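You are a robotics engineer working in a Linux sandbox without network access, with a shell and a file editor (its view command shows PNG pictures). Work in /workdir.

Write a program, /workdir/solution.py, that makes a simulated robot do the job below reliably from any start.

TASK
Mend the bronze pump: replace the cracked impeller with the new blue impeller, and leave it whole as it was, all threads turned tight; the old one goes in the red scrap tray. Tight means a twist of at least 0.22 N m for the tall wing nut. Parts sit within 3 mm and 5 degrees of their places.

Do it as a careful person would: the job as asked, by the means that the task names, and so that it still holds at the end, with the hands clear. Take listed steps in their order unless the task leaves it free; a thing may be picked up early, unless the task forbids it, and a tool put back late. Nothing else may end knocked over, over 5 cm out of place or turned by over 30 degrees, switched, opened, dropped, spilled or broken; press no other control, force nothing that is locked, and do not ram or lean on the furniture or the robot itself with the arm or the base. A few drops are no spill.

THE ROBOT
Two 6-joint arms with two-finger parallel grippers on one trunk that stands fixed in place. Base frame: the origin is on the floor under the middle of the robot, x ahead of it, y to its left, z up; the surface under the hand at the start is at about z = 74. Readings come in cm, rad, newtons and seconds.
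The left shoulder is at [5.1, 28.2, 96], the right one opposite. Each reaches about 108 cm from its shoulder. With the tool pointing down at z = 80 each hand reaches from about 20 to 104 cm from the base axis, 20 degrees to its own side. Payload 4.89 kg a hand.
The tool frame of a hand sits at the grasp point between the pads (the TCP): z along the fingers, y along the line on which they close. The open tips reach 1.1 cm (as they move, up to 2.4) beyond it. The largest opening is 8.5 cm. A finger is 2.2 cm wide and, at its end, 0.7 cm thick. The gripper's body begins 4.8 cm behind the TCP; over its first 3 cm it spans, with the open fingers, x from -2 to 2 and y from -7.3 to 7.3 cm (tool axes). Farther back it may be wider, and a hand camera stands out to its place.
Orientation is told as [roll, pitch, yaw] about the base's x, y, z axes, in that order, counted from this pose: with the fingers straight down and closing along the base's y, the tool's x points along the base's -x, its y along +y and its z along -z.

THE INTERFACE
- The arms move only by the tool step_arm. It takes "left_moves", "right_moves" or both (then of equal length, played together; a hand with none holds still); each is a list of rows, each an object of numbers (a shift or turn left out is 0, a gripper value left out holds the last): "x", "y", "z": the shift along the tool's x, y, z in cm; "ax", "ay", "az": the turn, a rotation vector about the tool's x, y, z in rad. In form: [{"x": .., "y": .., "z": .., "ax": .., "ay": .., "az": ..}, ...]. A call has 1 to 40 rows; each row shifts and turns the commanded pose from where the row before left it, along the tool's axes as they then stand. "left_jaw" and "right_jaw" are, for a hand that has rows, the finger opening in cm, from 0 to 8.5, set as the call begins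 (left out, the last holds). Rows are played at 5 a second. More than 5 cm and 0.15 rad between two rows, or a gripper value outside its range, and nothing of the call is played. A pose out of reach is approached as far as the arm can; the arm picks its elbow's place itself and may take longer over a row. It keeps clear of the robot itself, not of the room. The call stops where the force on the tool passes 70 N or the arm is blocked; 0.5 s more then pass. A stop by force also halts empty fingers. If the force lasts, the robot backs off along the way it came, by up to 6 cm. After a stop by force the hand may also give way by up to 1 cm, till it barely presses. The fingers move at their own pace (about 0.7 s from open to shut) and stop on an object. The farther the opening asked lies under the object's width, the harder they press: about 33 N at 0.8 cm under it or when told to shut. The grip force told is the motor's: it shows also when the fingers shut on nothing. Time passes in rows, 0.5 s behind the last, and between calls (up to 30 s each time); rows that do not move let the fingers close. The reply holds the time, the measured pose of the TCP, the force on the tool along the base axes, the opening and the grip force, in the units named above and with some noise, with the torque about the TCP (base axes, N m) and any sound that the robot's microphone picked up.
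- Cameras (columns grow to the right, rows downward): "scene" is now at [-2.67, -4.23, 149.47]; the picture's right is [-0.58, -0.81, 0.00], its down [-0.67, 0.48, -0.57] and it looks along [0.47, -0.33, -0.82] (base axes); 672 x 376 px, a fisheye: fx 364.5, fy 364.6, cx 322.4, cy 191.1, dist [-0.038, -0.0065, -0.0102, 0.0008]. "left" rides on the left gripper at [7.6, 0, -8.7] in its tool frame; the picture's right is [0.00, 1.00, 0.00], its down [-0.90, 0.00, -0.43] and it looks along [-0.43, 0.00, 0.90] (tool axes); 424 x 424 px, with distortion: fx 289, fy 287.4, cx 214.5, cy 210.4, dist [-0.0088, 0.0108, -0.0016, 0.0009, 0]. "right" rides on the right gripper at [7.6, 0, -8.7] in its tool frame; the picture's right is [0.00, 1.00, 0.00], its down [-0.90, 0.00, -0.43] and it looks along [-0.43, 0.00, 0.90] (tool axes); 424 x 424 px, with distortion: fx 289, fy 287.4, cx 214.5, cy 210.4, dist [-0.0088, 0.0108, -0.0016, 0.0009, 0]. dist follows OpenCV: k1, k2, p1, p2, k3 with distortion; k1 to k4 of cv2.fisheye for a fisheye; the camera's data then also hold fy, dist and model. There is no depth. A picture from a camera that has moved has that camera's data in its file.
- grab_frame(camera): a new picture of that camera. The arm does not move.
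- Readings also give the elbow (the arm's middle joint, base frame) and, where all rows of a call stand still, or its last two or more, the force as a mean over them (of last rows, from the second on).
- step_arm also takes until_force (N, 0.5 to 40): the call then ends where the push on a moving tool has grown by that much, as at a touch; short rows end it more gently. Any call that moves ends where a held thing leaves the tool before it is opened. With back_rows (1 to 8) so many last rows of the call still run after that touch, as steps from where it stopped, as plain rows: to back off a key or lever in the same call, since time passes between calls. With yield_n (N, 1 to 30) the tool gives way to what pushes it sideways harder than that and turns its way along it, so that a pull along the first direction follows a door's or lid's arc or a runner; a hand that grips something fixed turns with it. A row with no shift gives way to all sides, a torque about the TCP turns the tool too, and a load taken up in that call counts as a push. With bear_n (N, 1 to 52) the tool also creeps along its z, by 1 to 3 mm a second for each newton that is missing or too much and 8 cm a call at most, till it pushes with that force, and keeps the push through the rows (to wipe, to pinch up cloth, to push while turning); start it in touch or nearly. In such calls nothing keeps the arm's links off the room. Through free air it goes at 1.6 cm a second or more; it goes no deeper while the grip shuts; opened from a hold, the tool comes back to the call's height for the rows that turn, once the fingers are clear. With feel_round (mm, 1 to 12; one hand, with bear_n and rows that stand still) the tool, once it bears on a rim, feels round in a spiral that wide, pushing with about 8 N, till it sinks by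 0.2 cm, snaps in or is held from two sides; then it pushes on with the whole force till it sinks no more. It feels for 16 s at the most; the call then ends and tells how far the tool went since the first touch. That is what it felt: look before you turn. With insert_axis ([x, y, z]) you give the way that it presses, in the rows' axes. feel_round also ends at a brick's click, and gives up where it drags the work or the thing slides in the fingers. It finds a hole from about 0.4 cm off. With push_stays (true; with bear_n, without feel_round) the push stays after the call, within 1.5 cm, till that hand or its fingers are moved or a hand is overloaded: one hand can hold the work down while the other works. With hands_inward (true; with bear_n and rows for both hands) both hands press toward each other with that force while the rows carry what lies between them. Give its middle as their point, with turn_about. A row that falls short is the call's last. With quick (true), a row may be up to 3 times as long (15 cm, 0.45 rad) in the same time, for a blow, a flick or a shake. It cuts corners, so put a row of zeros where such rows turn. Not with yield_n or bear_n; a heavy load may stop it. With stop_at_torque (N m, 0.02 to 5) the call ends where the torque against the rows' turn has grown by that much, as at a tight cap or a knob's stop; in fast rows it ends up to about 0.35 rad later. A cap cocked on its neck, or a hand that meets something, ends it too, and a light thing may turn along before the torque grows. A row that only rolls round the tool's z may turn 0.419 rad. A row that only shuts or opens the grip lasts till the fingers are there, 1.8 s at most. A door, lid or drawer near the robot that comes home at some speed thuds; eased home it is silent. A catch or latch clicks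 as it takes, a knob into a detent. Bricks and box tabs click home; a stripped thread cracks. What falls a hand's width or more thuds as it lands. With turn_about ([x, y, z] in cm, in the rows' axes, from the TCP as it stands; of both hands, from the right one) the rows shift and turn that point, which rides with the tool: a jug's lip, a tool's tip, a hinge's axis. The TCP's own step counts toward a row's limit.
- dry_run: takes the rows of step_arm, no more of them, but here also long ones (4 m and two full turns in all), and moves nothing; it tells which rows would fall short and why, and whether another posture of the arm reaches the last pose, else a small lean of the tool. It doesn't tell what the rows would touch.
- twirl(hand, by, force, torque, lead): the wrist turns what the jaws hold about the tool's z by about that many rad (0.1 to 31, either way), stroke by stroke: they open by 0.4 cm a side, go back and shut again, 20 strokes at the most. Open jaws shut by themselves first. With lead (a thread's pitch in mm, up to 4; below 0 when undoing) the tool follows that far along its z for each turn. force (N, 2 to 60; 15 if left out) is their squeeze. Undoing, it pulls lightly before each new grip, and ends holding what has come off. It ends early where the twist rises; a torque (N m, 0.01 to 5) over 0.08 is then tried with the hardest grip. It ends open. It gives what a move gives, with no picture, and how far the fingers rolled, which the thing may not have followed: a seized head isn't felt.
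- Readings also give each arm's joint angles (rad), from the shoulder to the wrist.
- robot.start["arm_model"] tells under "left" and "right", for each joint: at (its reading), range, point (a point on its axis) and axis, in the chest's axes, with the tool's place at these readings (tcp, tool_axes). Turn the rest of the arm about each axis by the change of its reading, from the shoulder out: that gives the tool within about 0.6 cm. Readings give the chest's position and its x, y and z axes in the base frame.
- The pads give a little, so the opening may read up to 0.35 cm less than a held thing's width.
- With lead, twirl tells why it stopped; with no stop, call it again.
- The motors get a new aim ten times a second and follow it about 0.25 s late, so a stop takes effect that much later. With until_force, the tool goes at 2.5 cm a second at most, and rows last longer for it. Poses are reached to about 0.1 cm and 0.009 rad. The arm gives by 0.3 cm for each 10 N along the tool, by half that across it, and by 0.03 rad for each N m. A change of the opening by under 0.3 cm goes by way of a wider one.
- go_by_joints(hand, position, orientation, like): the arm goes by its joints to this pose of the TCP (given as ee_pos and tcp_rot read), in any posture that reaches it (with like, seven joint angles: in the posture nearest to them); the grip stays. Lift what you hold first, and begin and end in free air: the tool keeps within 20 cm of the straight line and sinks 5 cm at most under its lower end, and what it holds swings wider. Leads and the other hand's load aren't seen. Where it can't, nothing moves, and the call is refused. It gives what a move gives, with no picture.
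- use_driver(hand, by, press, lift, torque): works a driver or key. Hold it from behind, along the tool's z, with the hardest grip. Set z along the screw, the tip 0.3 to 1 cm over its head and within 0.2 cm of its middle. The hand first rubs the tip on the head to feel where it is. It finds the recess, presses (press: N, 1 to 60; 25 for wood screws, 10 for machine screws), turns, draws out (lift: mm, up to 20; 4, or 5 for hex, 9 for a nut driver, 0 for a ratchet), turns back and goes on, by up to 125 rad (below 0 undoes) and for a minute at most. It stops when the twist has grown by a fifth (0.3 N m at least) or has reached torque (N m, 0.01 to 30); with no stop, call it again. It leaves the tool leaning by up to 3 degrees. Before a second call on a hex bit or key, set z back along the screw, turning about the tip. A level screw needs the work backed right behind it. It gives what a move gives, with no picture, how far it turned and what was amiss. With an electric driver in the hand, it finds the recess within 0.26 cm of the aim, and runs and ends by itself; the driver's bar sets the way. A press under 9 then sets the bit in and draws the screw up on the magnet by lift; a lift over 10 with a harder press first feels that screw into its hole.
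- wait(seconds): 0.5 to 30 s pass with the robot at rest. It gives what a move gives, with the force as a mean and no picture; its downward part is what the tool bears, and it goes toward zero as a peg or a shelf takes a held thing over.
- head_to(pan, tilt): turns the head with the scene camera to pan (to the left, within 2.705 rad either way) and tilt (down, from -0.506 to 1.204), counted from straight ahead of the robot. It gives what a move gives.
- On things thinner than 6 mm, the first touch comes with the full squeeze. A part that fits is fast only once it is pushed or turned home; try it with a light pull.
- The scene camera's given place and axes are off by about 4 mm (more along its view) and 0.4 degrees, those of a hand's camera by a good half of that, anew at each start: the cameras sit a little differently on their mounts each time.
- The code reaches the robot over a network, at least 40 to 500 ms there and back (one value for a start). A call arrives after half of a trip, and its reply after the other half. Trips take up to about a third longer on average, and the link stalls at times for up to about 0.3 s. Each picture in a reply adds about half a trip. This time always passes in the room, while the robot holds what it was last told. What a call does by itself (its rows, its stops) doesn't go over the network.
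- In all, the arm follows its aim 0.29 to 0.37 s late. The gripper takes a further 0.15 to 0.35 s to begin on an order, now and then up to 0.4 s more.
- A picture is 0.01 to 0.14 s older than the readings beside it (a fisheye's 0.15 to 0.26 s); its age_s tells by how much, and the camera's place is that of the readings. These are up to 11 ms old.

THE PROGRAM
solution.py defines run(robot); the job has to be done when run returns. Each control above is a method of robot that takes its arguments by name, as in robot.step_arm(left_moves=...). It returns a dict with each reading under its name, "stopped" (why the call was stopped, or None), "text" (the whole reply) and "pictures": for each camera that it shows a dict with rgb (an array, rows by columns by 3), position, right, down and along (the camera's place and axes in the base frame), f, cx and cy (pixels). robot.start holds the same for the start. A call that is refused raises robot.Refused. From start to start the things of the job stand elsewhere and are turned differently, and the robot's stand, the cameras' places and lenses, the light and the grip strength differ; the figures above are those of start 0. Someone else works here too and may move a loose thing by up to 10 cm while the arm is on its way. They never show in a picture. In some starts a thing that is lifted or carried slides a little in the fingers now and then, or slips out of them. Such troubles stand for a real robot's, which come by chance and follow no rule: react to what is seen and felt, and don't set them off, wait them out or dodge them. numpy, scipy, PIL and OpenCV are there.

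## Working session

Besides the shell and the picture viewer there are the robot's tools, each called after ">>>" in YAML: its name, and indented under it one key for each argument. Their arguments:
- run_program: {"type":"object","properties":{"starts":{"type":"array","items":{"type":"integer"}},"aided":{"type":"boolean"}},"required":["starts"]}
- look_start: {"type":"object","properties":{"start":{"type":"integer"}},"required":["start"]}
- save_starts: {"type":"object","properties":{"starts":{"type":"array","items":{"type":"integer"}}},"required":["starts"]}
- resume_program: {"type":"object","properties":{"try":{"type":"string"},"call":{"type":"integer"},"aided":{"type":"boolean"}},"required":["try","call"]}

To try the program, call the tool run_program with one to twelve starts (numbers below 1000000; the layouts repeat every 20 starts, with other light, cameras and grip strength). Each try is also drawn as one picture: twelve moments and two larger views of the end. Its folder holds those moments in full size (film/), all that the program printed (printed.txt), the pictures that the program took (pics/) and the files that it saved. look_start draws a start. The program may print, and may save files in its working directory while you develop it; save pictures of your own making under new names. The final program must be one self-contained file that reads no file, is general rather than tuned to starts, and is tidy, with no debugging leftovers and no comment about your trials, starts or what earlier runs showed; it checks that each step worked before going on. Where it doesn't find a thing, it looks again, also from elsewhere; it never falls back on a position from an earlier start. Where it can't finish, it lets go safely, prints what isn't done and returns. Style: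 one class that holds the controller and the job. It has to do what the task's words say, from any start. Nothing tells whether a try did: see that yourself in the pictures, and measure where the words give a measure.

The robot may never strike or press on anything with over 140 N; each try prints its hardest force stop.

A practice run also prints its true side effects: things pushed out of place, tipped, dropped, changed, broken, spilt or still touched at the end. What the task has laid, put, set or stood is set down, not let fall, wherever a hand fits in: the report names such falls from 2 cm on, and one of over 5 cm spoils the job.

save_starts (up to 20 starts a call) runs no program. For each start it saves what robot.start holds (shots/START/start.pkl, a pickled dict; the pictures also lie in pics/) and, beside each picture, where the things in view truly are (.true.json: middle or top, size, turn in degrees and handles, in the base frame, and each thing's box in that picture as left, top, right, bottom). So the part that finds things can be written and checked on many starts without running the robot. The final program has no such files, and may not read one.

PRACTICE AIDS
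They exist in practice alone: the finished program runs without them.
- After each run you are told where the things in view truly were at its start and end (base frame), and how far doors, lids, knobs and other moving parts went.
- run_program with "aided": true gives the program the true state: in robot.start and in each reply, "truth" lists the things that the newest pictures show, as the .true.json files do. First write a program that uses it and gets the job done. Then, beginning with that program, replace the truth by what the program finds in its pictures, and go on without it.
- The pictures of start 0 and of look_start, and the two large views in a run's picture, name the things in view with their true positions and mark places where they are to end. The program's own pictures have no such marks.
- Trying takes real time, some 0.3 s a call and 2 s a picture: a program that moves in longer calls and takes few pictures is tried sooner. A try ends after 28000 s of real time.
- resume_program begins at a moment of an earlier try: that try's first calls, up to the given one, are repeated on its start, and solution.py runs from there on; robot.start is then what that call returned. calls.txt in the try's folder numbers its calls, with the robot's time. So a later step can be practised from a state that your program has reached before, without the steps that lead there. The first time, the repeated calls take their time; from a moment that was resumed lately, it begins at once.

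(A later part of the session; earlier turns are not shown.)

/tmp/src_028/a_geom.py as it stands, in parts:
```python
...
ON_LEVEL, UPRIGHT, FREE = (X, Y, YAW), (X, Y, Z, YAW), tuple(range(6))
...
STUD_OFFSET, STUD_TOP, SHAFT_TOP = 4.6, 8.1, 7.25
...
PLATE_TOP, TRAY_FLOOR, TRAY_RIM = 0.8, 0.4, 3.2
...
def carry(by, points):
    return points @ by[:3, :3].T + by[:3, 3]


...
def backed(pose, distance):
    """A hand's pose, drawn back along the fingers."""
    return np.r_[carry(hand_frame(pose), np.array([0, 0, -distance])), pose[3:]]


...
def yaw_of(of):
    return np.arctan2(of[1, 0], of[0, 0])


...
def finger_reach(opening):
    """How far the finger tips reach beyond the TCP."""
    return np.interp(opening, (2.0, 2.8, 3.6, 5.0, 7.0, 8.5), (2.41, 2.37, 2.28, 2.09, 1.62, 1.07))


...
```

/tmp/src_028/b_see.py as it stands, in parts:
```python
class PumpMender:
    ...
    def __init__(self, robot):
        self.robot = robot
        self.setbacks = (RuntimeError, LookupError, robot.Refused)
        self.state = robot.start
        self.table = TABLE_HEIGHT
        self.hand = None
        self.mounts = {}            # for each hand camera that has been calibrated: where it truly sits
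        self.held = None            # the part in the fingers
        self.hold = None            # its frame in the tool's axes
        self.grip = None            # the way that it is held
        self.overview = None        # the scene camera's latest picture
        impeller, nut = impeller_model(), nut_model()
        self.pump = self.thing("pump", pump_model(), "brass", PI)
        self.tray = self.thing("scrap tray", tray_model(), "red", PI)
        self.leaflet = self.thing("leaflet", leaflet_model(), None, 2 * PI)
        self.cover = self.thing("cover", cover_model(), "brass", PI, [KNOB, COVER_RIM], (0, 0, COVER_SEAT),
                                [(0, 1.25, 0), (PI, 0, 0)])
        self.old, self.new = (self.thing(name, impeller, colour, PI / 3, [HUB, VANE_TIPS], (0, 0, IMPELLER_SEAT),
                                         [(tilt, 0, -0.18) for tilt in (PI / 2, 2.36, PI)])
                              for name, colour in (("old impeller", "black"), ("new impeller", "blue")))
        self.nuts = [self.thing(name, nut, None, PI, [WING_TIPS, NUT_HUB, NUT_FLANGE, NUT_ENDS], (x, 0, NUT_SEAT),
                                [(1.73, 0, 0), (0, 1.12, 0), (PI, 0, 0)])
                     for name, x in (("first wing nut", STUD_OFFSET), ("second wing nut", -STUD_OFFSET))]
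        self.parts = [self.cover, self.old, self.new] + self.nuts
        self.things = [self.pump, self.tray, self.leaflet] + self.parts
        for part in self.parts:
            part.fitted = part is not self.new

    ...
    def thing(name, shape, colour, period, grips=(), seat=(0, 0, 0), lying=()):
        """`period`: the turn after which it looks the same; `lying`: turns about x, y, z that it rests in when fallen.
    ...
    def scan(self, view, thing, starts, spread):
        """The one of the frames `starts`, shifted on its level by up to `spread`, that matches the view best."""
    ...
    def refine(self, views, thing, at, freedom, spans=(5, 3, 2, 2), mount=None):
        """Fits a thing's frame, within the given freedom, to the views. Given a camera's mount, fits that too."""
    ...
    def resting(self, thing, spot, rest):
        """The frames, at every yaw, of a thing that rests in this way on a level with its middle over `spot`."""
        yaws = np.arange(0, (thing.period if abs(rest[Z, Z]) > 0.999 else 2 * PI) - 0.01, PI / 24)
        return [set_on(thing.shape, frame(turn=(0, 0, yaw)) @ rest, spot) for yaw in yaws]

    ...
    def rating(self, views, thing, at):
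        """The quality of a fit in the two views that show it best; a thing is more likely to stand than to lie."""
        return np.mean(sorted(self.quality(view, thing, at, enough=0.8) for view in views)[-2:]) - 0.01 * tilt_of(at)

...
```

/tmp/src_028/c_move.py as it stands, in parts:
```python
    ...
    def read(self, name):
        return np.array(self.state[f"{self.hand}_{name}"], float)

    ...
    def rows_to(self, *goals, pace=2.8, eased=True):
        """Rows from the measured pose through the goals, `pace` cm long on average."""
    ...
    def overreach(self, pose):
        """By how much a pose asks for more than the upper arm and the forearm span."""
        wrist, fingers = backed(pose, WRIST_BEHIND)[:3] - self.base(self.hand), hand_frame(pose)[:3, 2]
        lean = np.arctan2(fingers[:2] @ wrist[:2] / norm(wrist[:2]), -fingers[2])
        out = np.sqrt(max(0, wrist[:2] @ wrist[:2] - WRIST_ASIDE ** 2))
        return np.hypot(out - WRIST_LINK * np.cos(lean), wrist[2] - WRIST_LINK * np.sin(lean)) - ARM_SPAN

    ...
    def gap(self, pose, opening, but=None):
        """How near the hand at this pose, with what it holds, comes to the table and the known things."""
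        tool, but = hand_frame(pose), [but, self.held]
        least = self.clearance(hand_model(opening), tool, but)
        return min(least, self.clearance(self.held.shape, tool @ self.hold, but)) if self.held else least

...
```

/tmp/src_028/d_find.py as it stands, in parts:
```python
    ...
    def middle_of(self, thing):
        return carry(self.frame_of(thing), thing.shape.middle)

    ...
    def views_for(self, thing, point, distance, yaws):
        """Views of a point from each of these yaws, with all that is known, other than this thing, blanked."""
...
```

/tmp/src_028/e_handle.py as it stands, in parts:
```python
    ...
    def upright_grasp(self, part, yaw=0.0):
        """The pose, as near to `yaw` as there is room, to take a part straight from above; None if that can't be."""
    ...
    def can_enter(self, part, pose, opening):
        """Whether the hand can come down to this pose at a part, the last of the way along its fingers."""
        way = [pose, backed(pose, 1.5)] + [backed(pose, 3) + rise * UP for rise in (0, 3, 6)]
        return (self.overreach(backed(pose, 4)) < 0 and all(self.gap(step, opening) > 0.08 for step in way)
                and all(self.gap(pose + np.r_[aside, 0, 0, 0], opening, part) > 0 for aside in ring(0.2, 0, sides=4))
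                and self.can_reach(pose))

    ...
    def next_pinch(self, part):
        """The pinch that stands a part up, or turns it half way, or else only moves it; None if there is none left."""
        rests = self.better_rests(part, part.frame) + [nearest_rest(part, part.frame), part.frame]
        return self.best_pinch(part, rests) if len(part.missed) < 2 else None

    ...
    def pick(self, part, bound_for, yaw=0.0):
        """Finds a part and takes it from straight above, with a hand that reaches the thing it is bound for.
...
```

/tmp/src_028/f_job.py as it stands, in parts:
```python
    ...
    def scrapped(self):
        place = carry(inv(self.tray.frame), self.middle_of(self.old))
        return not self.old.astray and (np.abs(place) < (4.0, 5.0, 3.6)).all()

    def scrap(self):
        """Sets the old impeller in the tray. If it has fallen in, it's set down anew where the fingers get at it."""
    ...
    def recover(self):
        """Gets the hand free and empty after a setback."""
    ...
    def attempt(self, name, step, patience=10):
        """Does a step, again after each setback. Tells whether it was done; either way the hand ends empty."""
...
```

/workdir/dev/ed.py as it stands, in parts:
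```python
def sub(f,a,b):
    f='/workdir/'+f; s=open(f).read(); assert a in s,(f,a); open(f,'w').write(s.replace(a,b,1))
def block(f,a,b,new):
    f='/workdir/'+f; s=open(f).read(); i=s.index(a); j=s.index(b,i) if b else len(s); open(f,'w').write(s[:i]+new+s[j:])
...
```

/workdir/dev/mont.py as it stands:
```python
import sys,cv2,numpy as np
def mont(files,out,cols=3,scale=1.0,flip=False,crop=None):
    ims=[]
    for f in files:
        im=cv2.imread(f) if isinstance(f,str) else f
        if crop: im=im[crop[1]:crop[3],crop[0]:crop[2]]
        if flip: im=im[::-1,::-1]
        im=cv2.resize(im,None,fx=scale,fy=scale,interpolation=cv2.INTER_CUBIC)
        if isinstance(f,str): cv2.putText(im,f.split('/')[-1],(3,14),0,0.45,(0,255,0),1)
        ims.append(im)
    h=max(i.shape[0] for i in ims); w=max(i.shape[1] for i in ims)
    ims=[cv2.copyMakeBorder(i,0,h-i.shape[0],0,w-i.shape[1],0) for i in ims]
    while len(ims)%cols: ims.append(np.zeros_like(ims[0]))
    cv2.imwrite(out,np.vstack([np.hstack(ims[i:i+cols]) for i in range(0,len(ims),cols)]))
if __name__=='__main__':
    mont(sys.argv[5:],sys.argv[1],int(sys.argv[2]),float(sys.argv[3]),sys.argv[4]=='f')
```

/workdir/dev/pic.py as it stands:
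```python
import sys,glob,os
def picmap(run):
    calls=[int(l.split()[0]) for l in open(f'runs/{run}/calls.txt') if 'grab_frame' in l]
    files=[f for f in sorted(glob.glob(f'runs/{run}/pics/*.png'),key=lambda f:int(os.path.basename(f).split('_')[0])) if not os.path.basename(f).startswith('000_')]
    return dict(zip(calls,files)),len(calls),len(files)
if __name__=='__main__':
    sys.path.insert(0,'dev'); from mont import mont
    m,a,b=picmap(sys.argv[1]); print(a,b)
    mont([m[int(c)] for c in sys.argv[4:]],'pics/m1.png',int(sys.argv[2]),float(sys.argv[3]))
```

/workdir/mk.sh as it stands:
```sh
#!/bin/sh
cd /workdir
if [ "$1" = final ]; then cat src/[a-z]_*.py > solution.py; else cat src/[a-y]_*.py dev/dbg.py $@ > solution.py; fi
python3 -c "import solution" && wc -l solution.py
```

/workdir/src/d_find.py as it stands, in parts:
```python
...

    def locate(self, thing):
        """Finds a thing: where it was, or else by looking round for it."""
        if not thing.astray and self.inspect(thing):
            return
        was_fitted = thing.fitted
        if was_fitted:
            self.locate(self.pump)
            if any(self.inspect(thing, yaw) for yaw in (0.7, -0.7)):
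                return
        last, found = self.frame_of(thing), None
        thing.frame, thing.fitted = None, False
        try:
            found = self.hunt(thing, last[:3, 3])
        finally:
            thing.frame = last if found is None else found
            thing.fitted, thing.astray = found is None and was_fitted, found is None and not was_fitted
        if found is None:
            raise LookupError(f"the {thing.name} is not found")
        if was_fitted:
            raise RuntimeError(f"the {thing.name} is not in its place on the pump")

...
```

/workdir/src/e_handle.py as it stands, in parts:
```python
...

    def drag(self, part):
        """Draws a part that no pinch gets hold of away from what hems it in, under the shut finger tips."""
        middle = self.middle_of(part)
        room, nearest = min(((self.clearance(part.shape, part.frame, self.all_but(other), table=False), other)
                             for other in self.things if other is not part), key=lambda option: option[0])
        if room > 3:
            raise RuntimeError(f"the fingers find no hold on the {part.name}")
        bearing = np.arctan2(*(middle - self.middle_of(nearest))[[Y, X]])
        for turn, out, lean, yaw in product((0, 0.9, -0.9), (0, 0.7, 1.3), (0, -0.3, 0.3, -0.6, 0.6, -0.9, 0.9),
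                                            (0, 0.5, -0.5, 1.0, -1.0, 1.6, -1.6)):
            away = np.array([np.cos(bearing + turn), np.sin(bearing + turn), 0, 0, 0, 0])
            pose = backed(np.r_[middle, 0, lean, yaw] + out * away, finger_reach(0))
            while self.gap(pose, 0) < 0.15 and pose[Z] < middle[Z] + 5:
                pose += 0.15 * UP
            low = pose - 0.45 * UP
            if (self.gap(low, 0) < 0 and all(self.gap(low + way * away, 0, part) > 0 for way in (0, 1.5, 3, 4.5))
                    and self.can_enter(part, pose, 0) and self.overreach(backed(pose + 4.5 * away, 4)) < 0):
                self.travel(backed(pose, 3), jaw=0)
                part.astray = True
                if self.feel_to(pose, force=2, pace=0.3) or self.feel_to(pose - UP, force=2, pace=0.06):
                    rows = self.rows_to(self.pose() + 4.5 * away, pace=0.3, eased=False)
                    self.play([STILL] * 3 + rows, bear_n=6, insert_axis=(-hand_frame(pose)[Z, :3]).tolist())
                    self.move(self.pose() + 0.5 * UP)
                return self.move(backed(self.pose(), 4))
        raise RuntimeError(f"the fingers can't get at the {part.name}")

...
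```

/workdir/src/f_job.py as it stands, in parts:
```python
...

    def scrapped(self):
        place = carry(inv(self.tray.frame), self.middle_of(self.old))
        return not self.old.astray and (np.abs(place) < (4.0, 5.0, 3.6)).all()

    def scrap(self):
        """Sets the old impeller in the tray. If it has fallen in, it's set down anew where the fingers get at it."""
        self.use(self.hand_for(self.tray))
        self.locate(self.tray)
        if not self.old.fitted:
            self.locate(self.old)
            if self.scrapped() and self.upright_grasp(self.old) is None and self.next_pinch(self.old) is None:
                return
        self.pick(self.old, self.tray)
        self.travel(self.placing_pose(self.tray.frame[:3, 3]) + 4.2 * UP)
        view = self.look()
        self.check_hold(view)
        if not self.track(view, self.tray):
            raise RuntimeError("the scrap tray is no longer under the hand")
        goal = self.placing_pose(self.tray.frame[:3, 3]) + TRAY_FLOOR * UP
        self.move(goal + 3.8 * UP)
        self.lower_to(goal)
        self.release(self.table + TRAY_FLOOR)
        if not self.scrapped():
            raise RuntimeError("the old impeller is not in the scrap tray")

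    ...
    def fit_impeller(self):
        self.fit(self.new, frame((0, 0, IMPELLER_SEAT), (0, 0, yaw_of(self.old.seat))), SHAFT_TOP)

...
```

```bash
cd /workdir && cat dev/ed.py dev/res.py dev/x4.py dev/lg.sh dev/ev.sh dev/dbg.py && ls runs | tail -12 && sh dev/ev.sh 028_start18 150 260 150 | head -40
```

```text
def sub(f,a,b):
    f='/workdir/'+f; s=open(f).read(); assert a in s,(f,a); open(f,'w').write(s.replace(a,b,1))
def block(f,a,b,new):
    f='/workdir/'+f; s=open(f).read(); i=s.index(a); j=s.index(b,i) if b else len(s); open(f,'w').write(s[:i]+new+s[j:])
A,B,C,D,E,F,G='src/a_geom.py','src/b_see.py','src/c_move.py','src/d_find.py','src/e_handle.py','src/f_job.py','dev/dbg.py'
# res.py run call > dev/_res.py : belief state as a literal, for resume_program
import sys,pickle,base64
snap=pickle.load(open(f'runs/{sys.argv[1]}/snap.pkl','rb'))[int(sys.argv[2])]
st=pickle.load(open('shots/0/start.pkl','rb'))
import numpy as np
L=lambda a: None if a is None else np.asarray(a).tolist()
print('SNAP=',repr(dict(table=float(snap['table']),hand=snap['hand'],mounts={k:L(v) for k,v in snap['mounts'].items()},things=[(L(f),L(s),fi) for f,s,fi in snap['things']])))
print('''
def restore(robot):
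    d=Dbg(robot); d.table=SNAP['table']; d.hand=SNAP['hand']; d.mounts={k:np.array(v) for k,v in SNAP['mounts'].items()}
    for t,(f,s,fi) in zip(d.things,SNAP['things']): t.frame,t.seat,t.fitted=(None if f is None else np.array(f)),np.array(s),fi
    if 'arm_model' not in robot.start: d.base=lambda h: np.array([6.0,42.0 if h=='left' else -42.0,96.0])
    d.n=%d; d.overview=d.look('scene')
    return d
def run(robot):
    d=restore(robot)
    try: job(d)
    except Exception: d.log(traceback.format_exc()); print(traceback.format_exc()[-600:])
    print('t',d.state['t'],'calls',d.n)
'''%int(sys.argv[2]))
def job(d):
    d.attempt('imp',d.fit_impeller,patience=2)
    d.fit(d.new, frame((0, 0, IMPELLER_SEAT), (0, 0, -0.1)), SHAFT_TOP)
    d.attempt('imp',d.fit_impeller,patience=2)
    d.attempt('cov',d.fit_cover,patience=2)
#!/bin/sh
# lg.sh dir from to
awk -v a=$2 -v b=$3 '$1>=a && $1<=b' runs/$1/log.txt | grep -v -e '> lift_off' -e '> locate' -e '> reach_round' -e '> inspect' -e '< inspect True' | sed -e 's/, /,/g' -e 's/  */ /g' -e 's/ g [-0-9.]*//' -e "s/'until_force'/uf/" -e 's/ true .*//' -e 's/ None//' -e 's/stopped in row/SR/' -e 's/ ([a-z]* hand): / /' -e 's/; the commanded.*//' -e "s/'stop_at_torque'/tq/" -e 's/the force on the tool changed by as much as was asked/touch/' | cut -c1-${4:-190}
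#!/bin/sh
# ev.sh RUN from to : events only
awk -v a=${2:-0} -v b=${3:-9999} '$1>=a && $1<=b' runs/$1/log.txt | grep 'askew\|> drag\|DROP\|search\|regrasp\|!!!\|=====' | awk '/DROP|slipped/{f=1} f' | sed -e 's/, /,/g' -e 's/  */ /g' -e 's/ pic [0-9]*//' -e 's/ cpu.*//' -e 's/wing nut/nut/' | cut -c1-${4:-150}


import time, traceback, pickle, sys
NAMES={'pump':'bronze pump body','scrap tray':'red scrap tray','cover':'brass cover','leaflet':'leaflet','new impeller':'blue impeller','old impeller':'cracked impeller','first wing nut':'tall wing nut','second wing nut':'tall wing nut'}
class Dbg(PumpMender):
    def __init__(s,robot):
        s.f=open('log.txt','w'); s.truth=[]; s.n=0; s.pic=0; s.depth=0; s.snap={}
        outer=s
        class R:
            start=robot.start; Refused=robot.Refused
            def __getattr__(self,k):
                def f(**a):
                    r=getattr(robot,k)(**a); outer.n+=1
                    if k=='grab_frame': outer.truth=r.get('truth',[]); outer.pic=outer.n
                    return r
                return f
        super().__init__(R())
    def log(s,*a):
        s.f.write(f"{s.n:4d} {s.state['t']:6.1f} "+' '*s.depth+' '.join(str(np.round(x,3).tolist()) if isinstance(x,(np.ndarray,float,np.floating)) else str(x) for x in a)+'\n'); s.f.flush()
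    def play(s,rows,jaw=None,**o):
        try: return super().play(rows,jaw,**o)
        finally:
            snd=[l for l in s.state['text'].split('\n') if 'sound' in l.lower() or 'heard' in l.lower() or ('feel_round' in o and not l.startswith(('left','right','chest','head','t:')))]
            s.log('play',len(rows),jaw,o or '',s.pose(),'F',s.read('force'),'Mz',s.read('moment')[2],'w',s.opening(),'g',s.read('grasp_force'),s.state['stopped'] or '',*snd)
    def err(s,thing,at):
        c=[t for t in s.truth if (t['name']==NAMES[thing.name] or (thing is s.old and 'impeller' in t['name'] and 'blue' not in t['name'])) and 'centre' in t]
        if not c or at is None: return ''
        mid=carry(at,np.array([0,0,{'pump':4.05,'scrap tray':1.6,'cover':.9}.get(thing.name,1.8 if 'imp' in thing.name else 1.45)]))
        t=min(c,key=lambda t:norm(mid-t['centre']))
        return f"err {np.round(mid-t['centre'],2).tolist()} yaw {np.degrees(wrap(yaw_of(at)-np.radians(t['yaw']),thing.period)):.1f} tilt {np.degrees(tilt_of(at)):.1f}/{t['tilt']} true {t['centre']} {t['yaw']}"
    def quality(s,view,thing,at,enough=0.35):
        q=super().quality(view,thing,at,enough)
        if enough==0.35: s.log('  q',thing.name,round(float(q),2),at[:3,3],'pic',s.pic,s.err(thing,at))
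        return q
    def search(s,views,thing,*a,**k):
        t0=time.process_time(); r=super().search(views,thing,*a,**k); q,at=r[0]
        s.log('  search',thing.name,round(float(q),2),None if at is None else at[:3,3],'pic',s.pic,s.err(thing,at),'cpu',round(time.process_time()-t0,1)); return r
    def fit_askew(s,views,thing,*a,**k):
        t0=time.process_time(); q,at=super().fit_askew(views,thing,*a,**k)
        s.log('  askew',thing.name,round(float(q),2),at[:3,3],'pic',s.pic,s.err(thing,at),'cpu',round(time.process_time()-t0,1)); return q,at
    def best_pinch(s,part,rests,*a):
        r=super().best_pinch(part,rests,*a)
        if r and sys._getframe(1).f_code.co_name!='could_better': s.log('  regrasp',part.name,'width',r[0].width,r[1],'tilt',tilt_of(s.frame_of(part)),'->',tilt_of(r[2]))
        return r
    def check_hold(s,view):
        b=s.frame_of(s.held); s.log('  hold before',s.held.name,s.err(s.held,b)); r=super().check_hold(view)
        s.log('  hold after',r,s.err(s.held,s.frame_of(s.held))); return r
    def calibrate(s):
        super().calibrate(); m=s.mounts[s.hand]; s.log('mount',s.hand,m[:3,3],np.degrees(Rotation.from_matrix(m[:3,:3]).as_rotvec()),'table',s.table)
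    def dump(s):
        s.snap[s.n]=pickle.loads(pickle.dumps(dict(table=s.table,hand=s.hand,mounts=s.mounts,things=[(t.frame,t.seat,t.fitted) for t in s.things])))
        pickle.dump(s.snap,open('snap.pkl','wb'))
    def attempt(s,name,step,*a,**k):
        s.log('=====',name); s.dump()
        def st():
            try: return step()
            except (RuntimeError,LookupError) as e: s.log('!!!!!',e); s.dump(); raise
        return super().attempt(name,st,*a,**k)
for _n in ('locate','inspect','reach_round','park','offer','unscrew','start_thread','recover','lift','release','spot','hunt','pick','let_go','drag'):
    def _w(n):
        def f(s,*a,**k):
            s.log('>',n,*[getattr(x,'name','') for x in a]); s.depth+=1
            try: r=getattr(PumpMender,n)(s,*a,**k)
            finally: s.depth-=1
            if r is not None and n not in ('offer','hunt'): s.log('<',n,r)
            return r
        return f
    setattr(Dbg,_n,_w(_n))
def run(robot):
    d=Dbg(robot)
    try: d.run()
    except Exception: d.log(traceback.format_exc()); print(traceback.format_exc()[-600:])
    print('t',d.state['t'],'calls',d.n,'cpu',round(time.process_time()))
026_start109
026_start110
026_start111
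027_start107
028_start0
028_start11
028_start13
028_start15
028_start17
028_start18
028_start19
028_start2
 181 500.8 !!!!! the old impeller slipped out of the fingers
 189 516.1 search old impeller 0.17 [70.033,11.725,77.254] err [-1.66,5.93,-2.75] yaw -29.7 tilt 90.0/0 true [71.7,4.0,80.0] -90.0
 193 532.9 search old impeller 0.13 [67.621,8.636,77.254] err [-2.29,4.87,-2.75] yaw 7.4 tilt 90.0/0 true [71.7,4.0,80.0] -90.0
 193 532.9 askew old impeller 0.14 [70.099,10.982,77.395] err [-1.57,5.27,-3.15] yaw 14.0 tilt 107.8/0 true [71.7,4.0,80.0] -90.0
 197 557.1 search old impeller 0.12 [70.693,4.514,80.65] err [-1.01,0.51,2.45] yaw 1.1 tilt 0.0/0 true [71.7,4.0,80.0] -90.0
 197 557.1 askew old impeller 0.36 [71.92,3.964,78.108] err [0.08,-0.14,-0.1] yaw 0.0 tilt 5.4/0 true [71.7,4.0,80.0] -90.0
 201 593.4 search old impeller 0.14 [72.028,2.463,80.65] err [0.33,-1.54,2.45] yaw 2.0 tilt 0.0/0 true [71.7,4.0,80.0] -90.0
 205 615.8 search old impeller 0.13 [71.883,4.617,80.65] err [0.18,0.62,2.45] yaw 1.6 tilt 0.0/0 true [71.7,4.0,80.0] -90.0
 205 615.8 askew old impeller 0.24 [71.259,3.343,78.075] err [-0.09,-0.38,-0.18] yaw -2.2 tilt 14.3/0 true [71.7,4.0,80.0] -90.0
 210 653.1 search old impeller 0.08 [71.085,-8.049,76.454] err [-2.4,-12.24,-3.55] yaw 6.1 tilt 90.0/0 true [71.7,4.0,80.0] -90.0
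 210 653.1 askew old impeller 0.03 [71.087,-8.068,76.433] err [-2.4,-12.25,-3.57] yaw 5.8 tilt 90.1/0 true [71.7,4.0,80.0] -90.0
 214 681.2 search old impeller 0.08 [67.124,5.628,77.254] err [-3.3,2.9,-2.75] yaw -15.2 tilt 90.0/0 true [71.7,4.0,80.0] -90.0
 218 701.5 search old impeller 0.12 [69.84,9.889,77.254] err [-3.61,5.48,-2.75] yaw 13.1 tilt 90.0/0 true [71.7,4.0,80.0] -90.0
 222 721.7 search old impeller 0.13 [65.089,2.952,77.254]
 226 740.9 search old impeller 0.1 [69.595,4.673,80.65] err [-2.11,0.67,2.45] yaw 9.6 tilt 0.0/0 true [71.7,4.0,80.0] -90.0
 226 740.9 askew old impeller 0.15 [66.147,7.784,79.397] err [-3.87,3.77,0.05] yaw 15.1 tilt 68.8/0 true [71.7,4.0,80.0] -90.0
 230 770.9 search old impeller 0.05 [68.774,8.751,76.454]
 234 791.9 search old impeller 0.04 [62.44,-9.184,79.654] err [-10.86,-12.37,-0.35] yaw -27.0 tilt 90.0/0 true [71.7,4.0,80.0] -90.0
 238 815.1 search old impeller 0.18 [72.371,3.564,80.65] err [0.67,-0.44,2.45] yaw 0.5 tilt 0.0/0 true [71.7,4.0,80.0] -90.0
 242 835.7 search old impeller 0.17 [77.49,7.453,77.254] err [3.99,3.46,-2.75] yaw -0.2 tilt 90.0/0 true [71.7,4.0,80.0] -90.0
 242 835.7 askew old impeller 0.25 [77.54,7.437,77.309] err [4.04,3.44,-2.76] yaw 0.3 tilt 92.1/0 true [71.7,4.0,80.0] -90.0
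 247 868.6 search old impeller 0.22 [77.551,7.698,77.254] err [4.05,3.73,-2.75] yaw -0.9 tilt 90.0/0 true [71.7,4.0,80.0] -90.0
 247 868.6 askew old impeller 0.24 [77.571,7.116,77.542] err [4.07,3.14,-2.5] yaw -0.8 tilt 91.3/0 true [71.7,4.0,80.0] -90.0
 251 893.1 search old impeller 0.19 [72.816,3.789,80.65] err [1.12,-0.21,2.45] yaw 1.3 tilt 0.0/0 true [71.7,4.0,80.0] -90.0
 253 908.9 regrasp old impeller width 2.15 [71.741,3.803,83.047,0.0,0.0,-0.002] tilt 0.094 -> 0.0
 259 919.5 !!!!! the old impeller slipped out of the fingers
```

```bash
cd /workdir && sh dev/lg.sh 028_start18 168 183 200; echo ...; sh dev/lg.sh 028_start18 252 275 200; for r in runs/026_start10[0-5]; do grep 'q old impeller' $r/log.txt | head -2 | cut -c1-110; done; cat dev/x3.py
```

```text
 168 480.2 play 20 {uf: 3.0} [56.67,9.94,77.06,0.007,-0.003,0.0] F [0.3,-0.6,-1.9] Mz 0.02 w 3.28 SR 9 touch
 168 480.2 > release 
 169 482.2 play 4 4.6 [56.67,9.95,77.06,0.005,-0.003,0.0] F [0.2,0.3,-0.9] Mz -0.02 w 4.62 
 170 483.5 play 3 [56.58,9.98,81.13,0.007,-0.003,0.0] F [-0.3,0.3,-0.7] Mz 0.01 w 4.62 
 171 483.5 q cover 0.88 [56.741,9.84,74.05] pic 171 err [0.04,-0.06,0.05] yaw -0.1 tilt 0.0/0
 171 483.5 ===== put the old impeller in the scrap tray
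 172 487.3 play 14 8.5 [60.17,-14.77,90.33,0.0,-0.007,0.0] F [-0.4,-0.7,0.4] Mz -0.01 w 8.5 
 173 487.3 q scrap tray 0.91 [64.041,-14.421,74.05] pic 173 err [0.04,-0.12,0.05] yaw 0.9 tilt 0.0/0
 173 487.3 > pick old impeller scrap tray
 174 490.3 play 10 3.6 [71.51,3.95,87.4,0.0,0.002,0.0] F [-0.5,-0.1,0.8] Mz 0.03 w 3.66 
 175 490.3 q pump 0.82 [71.742,3.849,74.05] pic 175 err [0.04,-0.15,0.1] yaw 0.2 tilt 0.0/0
 175 490.3 q old impeller 0.61 [71.754,3.848,78.25] pic 175 err [0.05,-0.15,0.05] yaw -0.8 tilt 0.0/0
 176 492.1 play 3 3.6 [71.72,3.82,86.2,0.0,0.002,0.0] F [0.3,0.4,-0.1] Mz 0.01 w 3.66 
 177 494.6 play 9 {uf: 4} [71.75,3.89,83.26,0.0,0.002,0.0] F [-0.2,-0.5,-0.3] Mz -0.03 w 3.66 
 178 494.6 q old impeller 0.59 [71.78,3.877,78.25] pic 178 err [0.08,-0.12,0.05] yaw -0.6 tilt 0.0/0
 179 496.9 play 4 0.5 [71.75,3.92,83.28,0.0,0.0,0.0] F [0.7,0.6,-0.1] Mz -0.02 w 2.21 
 179 496.9 > lift
 180 499.6 play 10 {uf: 25} [71.73,3.87,87.69,0.0,0.002,0.0] F [-0.3,-0.1,-0.6] Mz -0.05 w 2.21 
 180 499.6 < lift True
 181 500.8 play 8 [71.68,3.77,88.14,-0.002,0.002,0.0] F [-0.3,0.3,-0.8] Mz 0.0 w 0.52 SR 3 the held thing left the tool
 181 500.8 !!!!! the old impeller slipped out of the fingers
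 181 500.8 > recover
 182 502.8 play 4 1.82 [71.7,3.81,88.13,0.0,0.002,-0.002] F [0.9,-0.1,-0.7] Mz -0.01 w 1.87 
 183 505.9 play 12 {uf: 10} [71.82,3.86,93.09,0.0,0.002,-0.002] F [0.1,-0.5,0.3] Mz 0.01 w 1.87 
...
 252 908.9 play 23 3.6 [71.54,3.79,87.33,0.0,-0.005,0.002] F [-0.5,0.0,0.2] Mz -0.02 w 3.66 
 253 908.9 q old impeller 0.5 [71.983,3.983,78.108] pic 253 err [0.15,-0.12,-0.1] yaw -0.3 tilt 5.4/0
 253 908.9 regrasp old impeller width 2.15 [71.741,3.803,83.047,0.0,0.0,-0.002] tilt 0.094 -> 0.0
 254 911.0 play 3 3.6 [71.85,3.83,86.07,0.005,0.002,0.002] F [0.1,0.5,0.0] Mz -0.02 w 3.66 
 255 913.6 play 9 {uf: 4} [71.72,3.8,83.11,-0.004,-0.004,-0.005] F [0.3,-0.1,0.5] Mz 0.01 w 3.66 
 256 913.6 q old impeller 0.45 [72.105,3.983,78.108] pic 256 err [0.27,-0.11,-0.1] yaw -1.7 tilt 5.4/0
 257 915.0 play 2 [71.89,3.83,83.02,0.0,0.005,-0.03] F [-0.3,-0.4,0.1] Mz 0.0 w 3.66 
 258 917.1 play 4 0.5 [71.89,3.88,83.03,0.003,0.003,-0.03] F [2.2,2.9,0.3] Mz -0.02 w 2.19 
 258 917.1 > lift
 259 919.5 play 11 {uf: 25} [71.83,3.94,86.39,0.0,0.005,-0.029] F [0.3,-0.9,-0.2] Mz 0.02 w 0.48 SR 10 the held thing left the tool
 259 919.5 !!!!! the old impeller slipped out of the fingers
 259 919.5 > recover
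 260 921.5 play 4 1.78 [71.82,3.95,86.4,0.0,0.005,-0.029] F [0.2,-0.5,0.1] Mz -0.01 w 1.77 
 261 924.6 play 12 {uf: 10} [71.82,3.9,91.3,0.0,0.005,-0.029] F [-0.5,-0.1,-0.6] Mz 0.04 w 1.77 
 262 927.4 play 10 8.5 [60.17,-14.67,90.37,0.0,0.005,-0.003] F [-0.2,-0.2,0.0] Mz -0.01 w 8.5 
 263 927.4 q scrap tray 0.8 [63.674,-14.039,74.05] pic 263 err [-0.33,0.26,0.05] yaw 1.2 tilt 0.0/0
 263 927.4 > hunt old impeller 
 264 930.8 play 12 8.5 [67.0,7.49,95.24,0.002,-0.004,-0.598] F [-0.1,0.6,-0.3] Mz 0.0 w 8.5 
 265 930.8 q scrap tray 0.89 [63.998,-14.513,74.05] pic 265 err [-0.0,-0.21,0.05] yaw -1.3 tilt 0.0/0
 265 930.8 q new impeller 0.71 [79.415,-13.639,74.05] pic 265 err [0.12,-0.04,0.05] yaw -0.7 tilt 0.0/0
 266 934.9 play 15 8.5 [67.17,0.81,95.3,0.005,-0.002,0.599] F [0.1,-0.1,0.7] Mz -0.02 w 8.5 
 267 934.9 q scrap tray 0.91 [64.029,-14.553,74.05] pic 267 err [0.03,-0.25,0.05] yaw 0.6 tilt 0.0/0
 267 934.9 q new impeller 0.76 [79.413,-13.702,74.05] pic 267 err [0.11,-0.1,0.05] yaw -0.5 tilt 0.0/0
 267 934.9 search old impeller 0.17 [70.051,11.736,77.254] pic 267 err [-1.65,5.94,-2.75] yaw 29.9 tilt 90.0/0
 268 946.6 play 9 8.5 [69.44,9.34,85.74,-0.004,-0.002,0.599] F [-0.2,0.8,-0.2] Mz -0.01 w 8.5 
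 269 946.6 q scrap tray 0.0 [64.029,-14.553,74.05] pic 269 err [0.03,-0.25,0.05] yaw -5.1 tilt 0.0/0
 269 946.6 q new impeller 0.0 [79.413,-13.702,74.05] pic 269 err [0.11,-0.1,0.05] yaw 29.5 tilt 0.0/0
 270 950.7 play 15 8.5 [69.49,10.57,86.0,-0.005,-0.004,-0.595] F [-0.2,-0.1,0.4] Mz 0.03 w 8.5 
 271 950.7 q scrap tray 0.0 [64.055,-14.484,74.05] pic 271 err [0.05,-0.18,0.05] yaw -4.2 tilt 0.0/0
 271 950.7 q new impeller 0.0 [79.413,-13.702,74.05] pic 271 err [0.11,-0.1,0.05] yaw 29.5 tilt 0.0/0
 271 950.7 search old impeller 0.12 [70.323,5.88,80.65] pic 271 err [-1.38,1.88,2.45] yaw 0.3 tilt 0.0/0
 271 950.7 askew old impeller 0.19 [72.257,3.92,78.008] pic 271 err [0.3,-0.14,-0.21] yaw -0.3 tilt 8.4/0
 272 979.4 play 17 8.5 [69.99,4.19,91.0,0.005,-0.002,0.595] F [-0.2,-0.3,-0.8] Mz 0.0 w 8.5 
 273 979.4 q scrap tray 0.87 [64.119,-14.605,74.05] pic 273 err [0.12,-0.31,0.05] yaw 1.3 tilt 0.0/0
 273 979.4 q new impeller 0.0 [78.539,-14.26,74.05] pic 273 err [-0.76,-0.66,0.05] yaw -26.2 tilt 0.0/0
 274 983.5 play 15 8.5 [69.93,5.05,91.22,0.003,-0.003,-0.592] F [-0.2,0.5,0.9] Mz 0.03 w 8.5 
 275 983.5 q scrap tray 0.9 [63.932,-14.577,74.05] pic 275 err [-0.07,-0.28,0.05] yaw -1.2 tilt 0.0/0
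 275 983.5 q new impeller 0.73 [79.405,-13.671,74.05] pic 275 err [0.11,-0.07,0.05] yaw -0.8 tilt 0.0/0
 275 983.5 search old impeller 0.16 [70.782,4.545,80.65] pic 275 err [-0.92,0.55,2.45] yaw 2.4 tilt 0.0/0
 275 983.5 askew old impeller 0.43 [71.826,3.909,78.226] pic 275 err [0.07,-0.13,0.03] yaw -0.2 tilt 2.1/0
 275 983.5 > pick old impeller scrap tray
 174  471.9      q old impeller 0.61 [61.696, 4.125, 78.223] pic 174 
 177  476.6     q old impeller 0.59 [61.687, 4.155, 78.223] pic 177 
 126  351.6      q old impeller 0.53 [61.846, 14.044, 78.198] pic 126 
 129  356.3     q old impeller 0.55 [61.904, 14.05, 78.198] pic 129 
 137  380.1      q old impeller 0.58 [66.743, 13.958, 78.317] pic 137 
 140  385.0     q old impeller 0.6 [66.779, 13.952, 78.317] pic 140 
 155  459.4      q old impeller 0.56 [71.613, 9.014, 78.199] pic 155 
 158  463.6     q old impeller 0.56 [71.621, 9.004, 78.199] pic 158 
 129  361.6      q old impeller 0.59 [66.712, 8.88, 78.251] pic 129 
 132  366.3     q old impeller 0.55 [66.806, 8.856, 78.251] pic 132 
 133  359.7      q old impeller 0.55 [56.733, 13.977, 78.298] pic 133 
 136  364.3     q old impeller 0.6 [56.778, 13.964, 78.298] pic 136 
class Drop(Dbg):
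    def __init__(s,robot):
        super().__init__(robot); s.rng=np.random.default_rng(int(abs(robot.start['left_force'][0]*1000+robot.start['right_force'][1]*7919+np.asarray(robot.start['pictures']['scene']['rgb']).sum())%1e9)); s.left=0
    def attempt(s,name,step,*a,**k):
        s.left=int(s.rng.random()<0.75); return super().attempt(name,step,*a,**k)
    def regrasp(s,part):
        if not getattr(s,'dragged',0) and tilt_of(part.frame)>0.3 and norm((part.frame-s.pump.frame)[:2,3])<10 and s.rng.random()<0.5:
            s.dragged=1; part.missed[:]=[np.eye(4)]*2; s.log('DROP forced drag')
        return super().regrasp(part)
    def move(s,*goals,jaw=None,pace=2.8):
        if s.held and s.left and norm((goals[-1]-s.pose())[:3])>6:
            s.left-=1; rows=s.rows_to(*goals,pace=pace); k=int(len(rows)*s.rng.uniform(0.2,0.7))+1
            s.play(rows[:k]); part=s.held; part.frame,part.astray,s.held=s.frame_of(part),True,None
            s.log('DROP',part.name,part.frame[:3,3]); s.play([0.3*r for r in rows[k:k+2]]+[STILL],s.opening()+1.0)
            raise RuntimeError(f'the {part.name} was let fall for practice')
        return super().move(*goals,jaw=jaw,pace=pace)
def run(robot):
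    d=Drop(robot)
    try: d.run()
    except Exception: d.log(traceback.format_exc()); print(traceback.format_exc()[-600:])
    print('t',d.state['t'],'calls',d.n,'cpu',round(time.process_time()))
```

```bash
cd /workdir && cat > /tmp/e.py <<'EOF'
exec(open('/workdir/dev/ed.py').read())
sub(D,'''    def locate(self, thing):
        """Finds a thing: where it was, or else by looking round for it."""
        if not thing.astray''','''    def fell_home(self, part):
        """Whether a part that was lost right over its seat on the pump has come to sit there."""
        seat = self.pump.frame @ part.seat
        if norm((part.frame - seat)[:2, 3]) > 1.5:
            return False
        views = self.views_for(part, carry(seat, part.shape.middle), 16 + part.shape.radius, (-0.6, 0.6))
        at = self.scan(views[-1], part, self.resting(part, seat[:3, 3], np.eye(4)), 0.4)
        at = self.refine(views, part, at, UPRIGHT)
        return self.rating(views, part, at) > max(part.sure, 0.3) and norm((at - seat)[:3, 3]) < 0.35

    def locate(self, thing):
        """Finds a thing: where it was, or else by looking round for it."""
        if thing.astray and thing.grip and self.fell_home(thing):
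            thing.fitted, thing.astray = True, False
        if not thing.astray''')
sub(B,'''        self.overview = None        # the scene camera's latest picture
''','''        self.overview = None        # the scene camera's latest picture
        self.shaft_turn = None      # the old impeller's yaw in the pump, as it was found
''')
sub(F,'''        if not self.old.fitted:
            self.locate(self.old)
            if self.scrapped() and self.upright_grasp(self.old) is None and self.next_pinch(self.old) is None:
                return
''','''        self.locate(self.old)
        if self.shaft_turn is None:
            self.shaft_turn = yaw_of(self.old.seat)
        if self.scrapped() and self.upright_grasp(self.old) is None and self.next_pinch(self.old) is None:
            return
''')
sub(F,"(0, 0, yaw_of(self.old.seat))), SHAFT_TOP)","(0, 0, self.shaft_turn)), SHAFT_TOP)")
EOF
python3 /tmp/e.py && sh dev/lg.sh 028_start2 305 330 170 | grep -v 'q scrap\|q new'; cat dev/pm.py
```

```text
 305 919.6 q old impeller 0.62 [66.789,13.943,78.341] pic 305 err [0.09,-0.06,0.14] yaw -0.9 tilt 0.0/0
 306 921.4 play 2 [66.78,13.9,83.33,0.005,-0.002,0.005] F [0.1,-0.5,-1.1] Mz 0.02 w 3.66 
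 307 923.5 play 4 0.5 [66.79,13.91,83.35,0.005,-0.004,0.005] F [0.4,1.5,0.8] Mz 0.04 w 2.2 
 307 923.5 > lift
 308 926.5 play 11 {uf: 25} [66.64,13.96,87.8,0.005,-0.002,0.005] F [-0.3,-0.6,-1.2] Mz 0.01 w 2.2 
 308 926.5 < lift True
 309 929.2 play 8 [67.44,-7.78,88.28,0.003,-0.002,0.005] F [0.2,1.1,-0.1] Mz -0.01 w 2.2 
 309 929.2 DROP old impeller [67.429,-7.781,83.271]
 310 930.7 play 3 3.2 [67.56,-9.33,88.28,0.0,-0.009,0.005] F [0.3,-0.2,0.1] Mz -0.02 w 3.19 
 310 930.7 !!!!! the old impeller was let fall for practice
 310 930.7 > recover
 311 932.8 play 4 4.49 [67.56,-9.32,88.28,0.0,-0.009,0.005] F [-0.6,-0.7,0.1] Mz 0.04 w 4.49 
 312 935.8 play 11 {uf: 10} [67.69,-9.43,93.28,0.0,-0.009,0.005] F [0.1,0.2,-0.4] Mz 0.03 w 4.49 
 313 937.7 play 5 8.5 [64.13,-13.5,90.59,-0.002,0.005,-0.002] F [0.1,0.0,-0.7] Mz -0.01 w 8.47 
 314 937.7 > hunt old impeller 
 315 941.0 play 10 8.5 [62.42,-4.36,95.43,0.007,-0.002,-0.599] F [0.3,0.6,0.2] Mz 0.04 w 8.47 
 317 945.5 play 15 8.5 [62.58,-11.11,95.09,0.005,0.003,0.597] F [0.6,-0.1,0.5] Mz 0.0 w 8.47 
 318 945.5 search old impeller 0.59 [64.205,-16.778,77.903] pic 318 err [0.05,-0.05,0.23] yaw -11.8 tilt 135.2/135
 319 957.9 play 8 8.5 [64.52,-16.48,85.56,-0.003,0.002,0.597] F [-0.2,-0.1,0.0] Mz 0.03 w 8.47 
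 321 962.4 play 15 8.5 [64.64,-15.72,85.14,-0.001,-0.002,-0.595] F [1.0,0.5,0.3] Mz 0.0 w 8.47 
 322 962.4 search old impeller 0.65 [64.233,-16.76,77.903] pic 322 err [0.08,-0.04,0.23] yaw -12.0 tilt 135.2/135
 322 962.4 askew old impeller 0.65 [64.248,-16.781,77.91] pic 322 err [0.06,-0.0,0.24] yaw -11.2 tilt 135.0/135
 322 962.4 ===== fit the new impeller
 322 962.4 > pick new impeller pump
 323 991.9 play 13 3.6 [77.37,11.05,83.48,-0.002,-0.002,0.0] F [0.8,0.5,0.7] Mz 0.02 w 3.63 
 325 993.9 play 3 3.6 [77.5,11.13,82.04,0.002,0.007,-0.056] F [-0.8,-0.7,0.8] Mz 0.01 w 3.63 
 326 996.5 play 9 {uf: 4} [77.48,11.05,79.05,0.005,-0.004,-0.061] F [-0.2,0.1,-0.4] Mz 0.01 w 3.63 
 328 999.2 play 4 0.5 [77.48,11.06,79.07,0.005,-0.004,-0.061] F [-0.6,-0.4,0.5] Mz -0.01 w 2.2 
 328 999.2 > lift
 329 1000.7 play 3 [77.52,11.1,79.95,0.005,-0.004,-0.061] F [-0.8,-0.4,-0.1] Mz -0.03 w 2.2 
 329 1000.7 < lift True
 329 1000.7 > offer 
 330 1003.4 play 9 [66.72,13.97,87.06,0.007,-0.005,-0.007] F [0.0,-0.3,0.0] Mz 0.0 w 2.2 
# pm.py cols scale run:call ...
import sys; sys.path.insert(0,'dev')
from pic import picmap
from mont import mont
fs=[]
for a in sys.argv[3:]:
    r,c=a.split(':'); m=picmap(r)[0]
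    for k in c.split(','): fs.append(m[max(j for j in m if j<=int(k))])
mont(fs,'pics/m1.png',int(sys.argv[1]),float(sys.argv[2]))
```

```bash
cd /workdir && python3 dev/pm.py 2 1.0 028_start2:320,322
```

```text
(no output)
```

View /workdir/pics/m1.png

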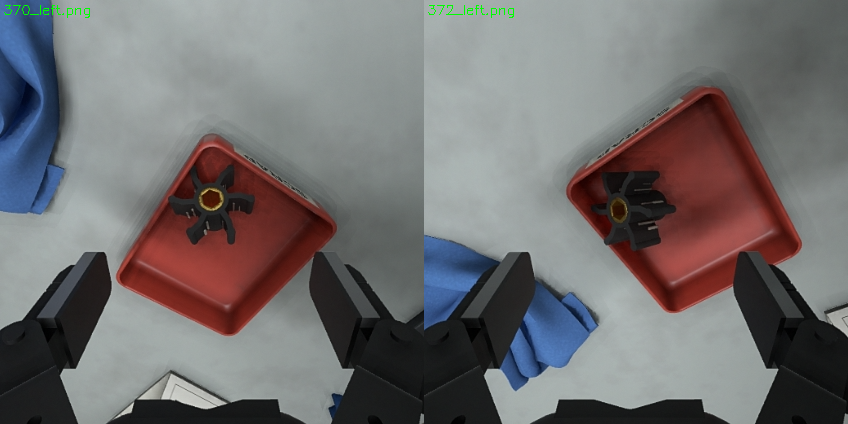

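```bash
cd /workdir && cat > /tmp/e.py <<'EOF'
exec(open('/workdir/dev/ed.py').read())
sub(E,'''        bearing = np.arctan2(*(middle - self.middle_of(nearest))[[Y, X]])
''','''        bearing, length = np.arctan2(*(middle - self.middle_of(nearest))[[Y, X]]), 4.5
        if self.in_tray(part):
            bearing, length = np.arctan2(*(self.middle_of(self.tray) - middle)[[Y, X]]), 2.5
''')
sub(E,'''            away = np.array([np.cos(bearing + turn), np.sin(bearing + turn), 0, 0, 0, 0])
            pose = backed(np.r_[middle, 0, lean, yaw] + out * away, finger_reach(0))
''','''            away = np.array([np.cos(bearing + turn), np.sin(bearing + turn), 0, 0, 0, 0])
            pose, way = backed(np.r_[middle, 0, lean, yaw] + out * away, finger_reach(0)), length * away
''')
sub(E,'''all(self.gap(low + way * away, 0, part) > 0 for way in (0, 1.5, 3, 4.5))
                    and self.can_enter(part, pose, 0) and self.overreach(backed(pose + 4.5 * away, 4)) < 0):''','''all(self.gap(step, 0, part) > 0 for step in np.linspace(low, low + way, 4))
                    and self.can_enter(part, pose, 0) and self.overreach(backed(pose + way, 4)) < 0):''')
sub(E,"self.rows_to(self.pose() + 4.5 * away, pace=0.3, eased=False)","self.rows_to(self.pose() + way, pace=0.3, eased=False)")
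sub(E,'''    def drag(self, part):''','''    def in_tray(self, part):
        place = carry(inv(self.tray.frame), self.middle_of(part))
        return not part.astray and (np.abs(place) < (5.2, 6.2, TRAY_RIM + 0.4)).all()

    def drag(self, part):''')
block(F,"    def scrapped(self):","    def scrap(self):","")
sub(F,'''        if self.scrapped() and self.upright_grasp(self.old) is None and self.next_pinch(self.old) is None:
            return
        self.pick(self.old, self.tray)
''','''        try:
            self.pick(self.old, self.tray)
        except RuntimeError as setback:
            if self.held or not self.in_tray(self.old):
                raise
            return print(f"The old impeller is left as it fell into the tray: {setback}")
''')
sub(F,"if not self.scrapped():","if not self.in_tray(self.old):")
EOF
python3 /tmp/e.py
cat > dev/x4.py <<'EOF'
def job(d):
    d.old.astray=True
    d.recover()
    d.attempt('scrap',d.scrap)
    print('shaft',d.shaft_turn)
EOF
python3 dev/res.py 028_start2 310 > dev/_res.py && ./mk.sh dev/_res.py dev/x4.py
```

```text
1578 solution.py
```

>>> resume_program:
  try: "028_start2"
  call: 310
  aided: true

```text
start 2: the program ran to its end; ended at 1166 s after 79 calls; force stops 0; side effects: none; picture: runs/029_start2/film.png
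truly, at the start (base frame, cm): blue impeller middle [77.5, 11.1, 75.8], turned 87.0 degrees; brass cover middle [66.7, 14.0, 81.5], turned -90.0 degrees; tall wing nut middle [66.7, 18.6, 82.5], turned -90.0 degrees; tall wing nut middle [66.7, 9.4, 82.5], turned -90.0 degrees; red scrap tray top [67.7, -13.5, 74.4], turned -90.0 degrees; bronze pump body middle [66.7, 14.0, 78.0], turned -90.0 degrees; red scrap tray middle [67.7, -13.5, 75.6], turned -90.0 degrees; blue towel middle [67.7, -32.8, 75.5], its own corners [[69.5, -26.0, 74.2], [72.7, -33.8, 74.1], [66.1, -41.6, 74.1], [55.4, -35.2, 74.1]], 27% lying open
truly, at the end (base frame, cm): blue impeller middle [77.5, 11.1, 75.8], turned 87.0 degrees; brass cover middle [52.7, 0.9, 74.9], turned -90.0 degrees; tall wing nut middle [52.6, 12.0, 75.4], turned 90.0 degrees; cracked impeller middle [68.0, -13.4, 76.2], turned 15.0 degrees; red scrap tray top [67.8, -13.5, 74.4], turned -90.0 degrees; red scrap tray middle [67.8, -13.5, 75.6], turned -90.0 degrees; blue towel middle [67.7, -32.8, 75.5], its own corners [[69.5, -26.0, 74.2], [72.7, -33.8, 74.1], [66.1, -41.6, 74.1], [55.4, -35.2, 74.1]], 27% lying open; bronze pump body middle [66.7, 14.0, 78.0], turned -90.0 degrees; leaflet middle [96.1, 11.3, 87.3], turned -96.0 degrees; red wiper middle [74.0, -55.8, 75.5], its own corners [[68.2, -46.5, 74.1], [68.8, -55.7, 74.1], [80.8, -60.0, 74.1], [75.8, -49.1, 74.3]], 27% lying open
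shaft -0.01450200867493039
t 1165.3 calls 389
```

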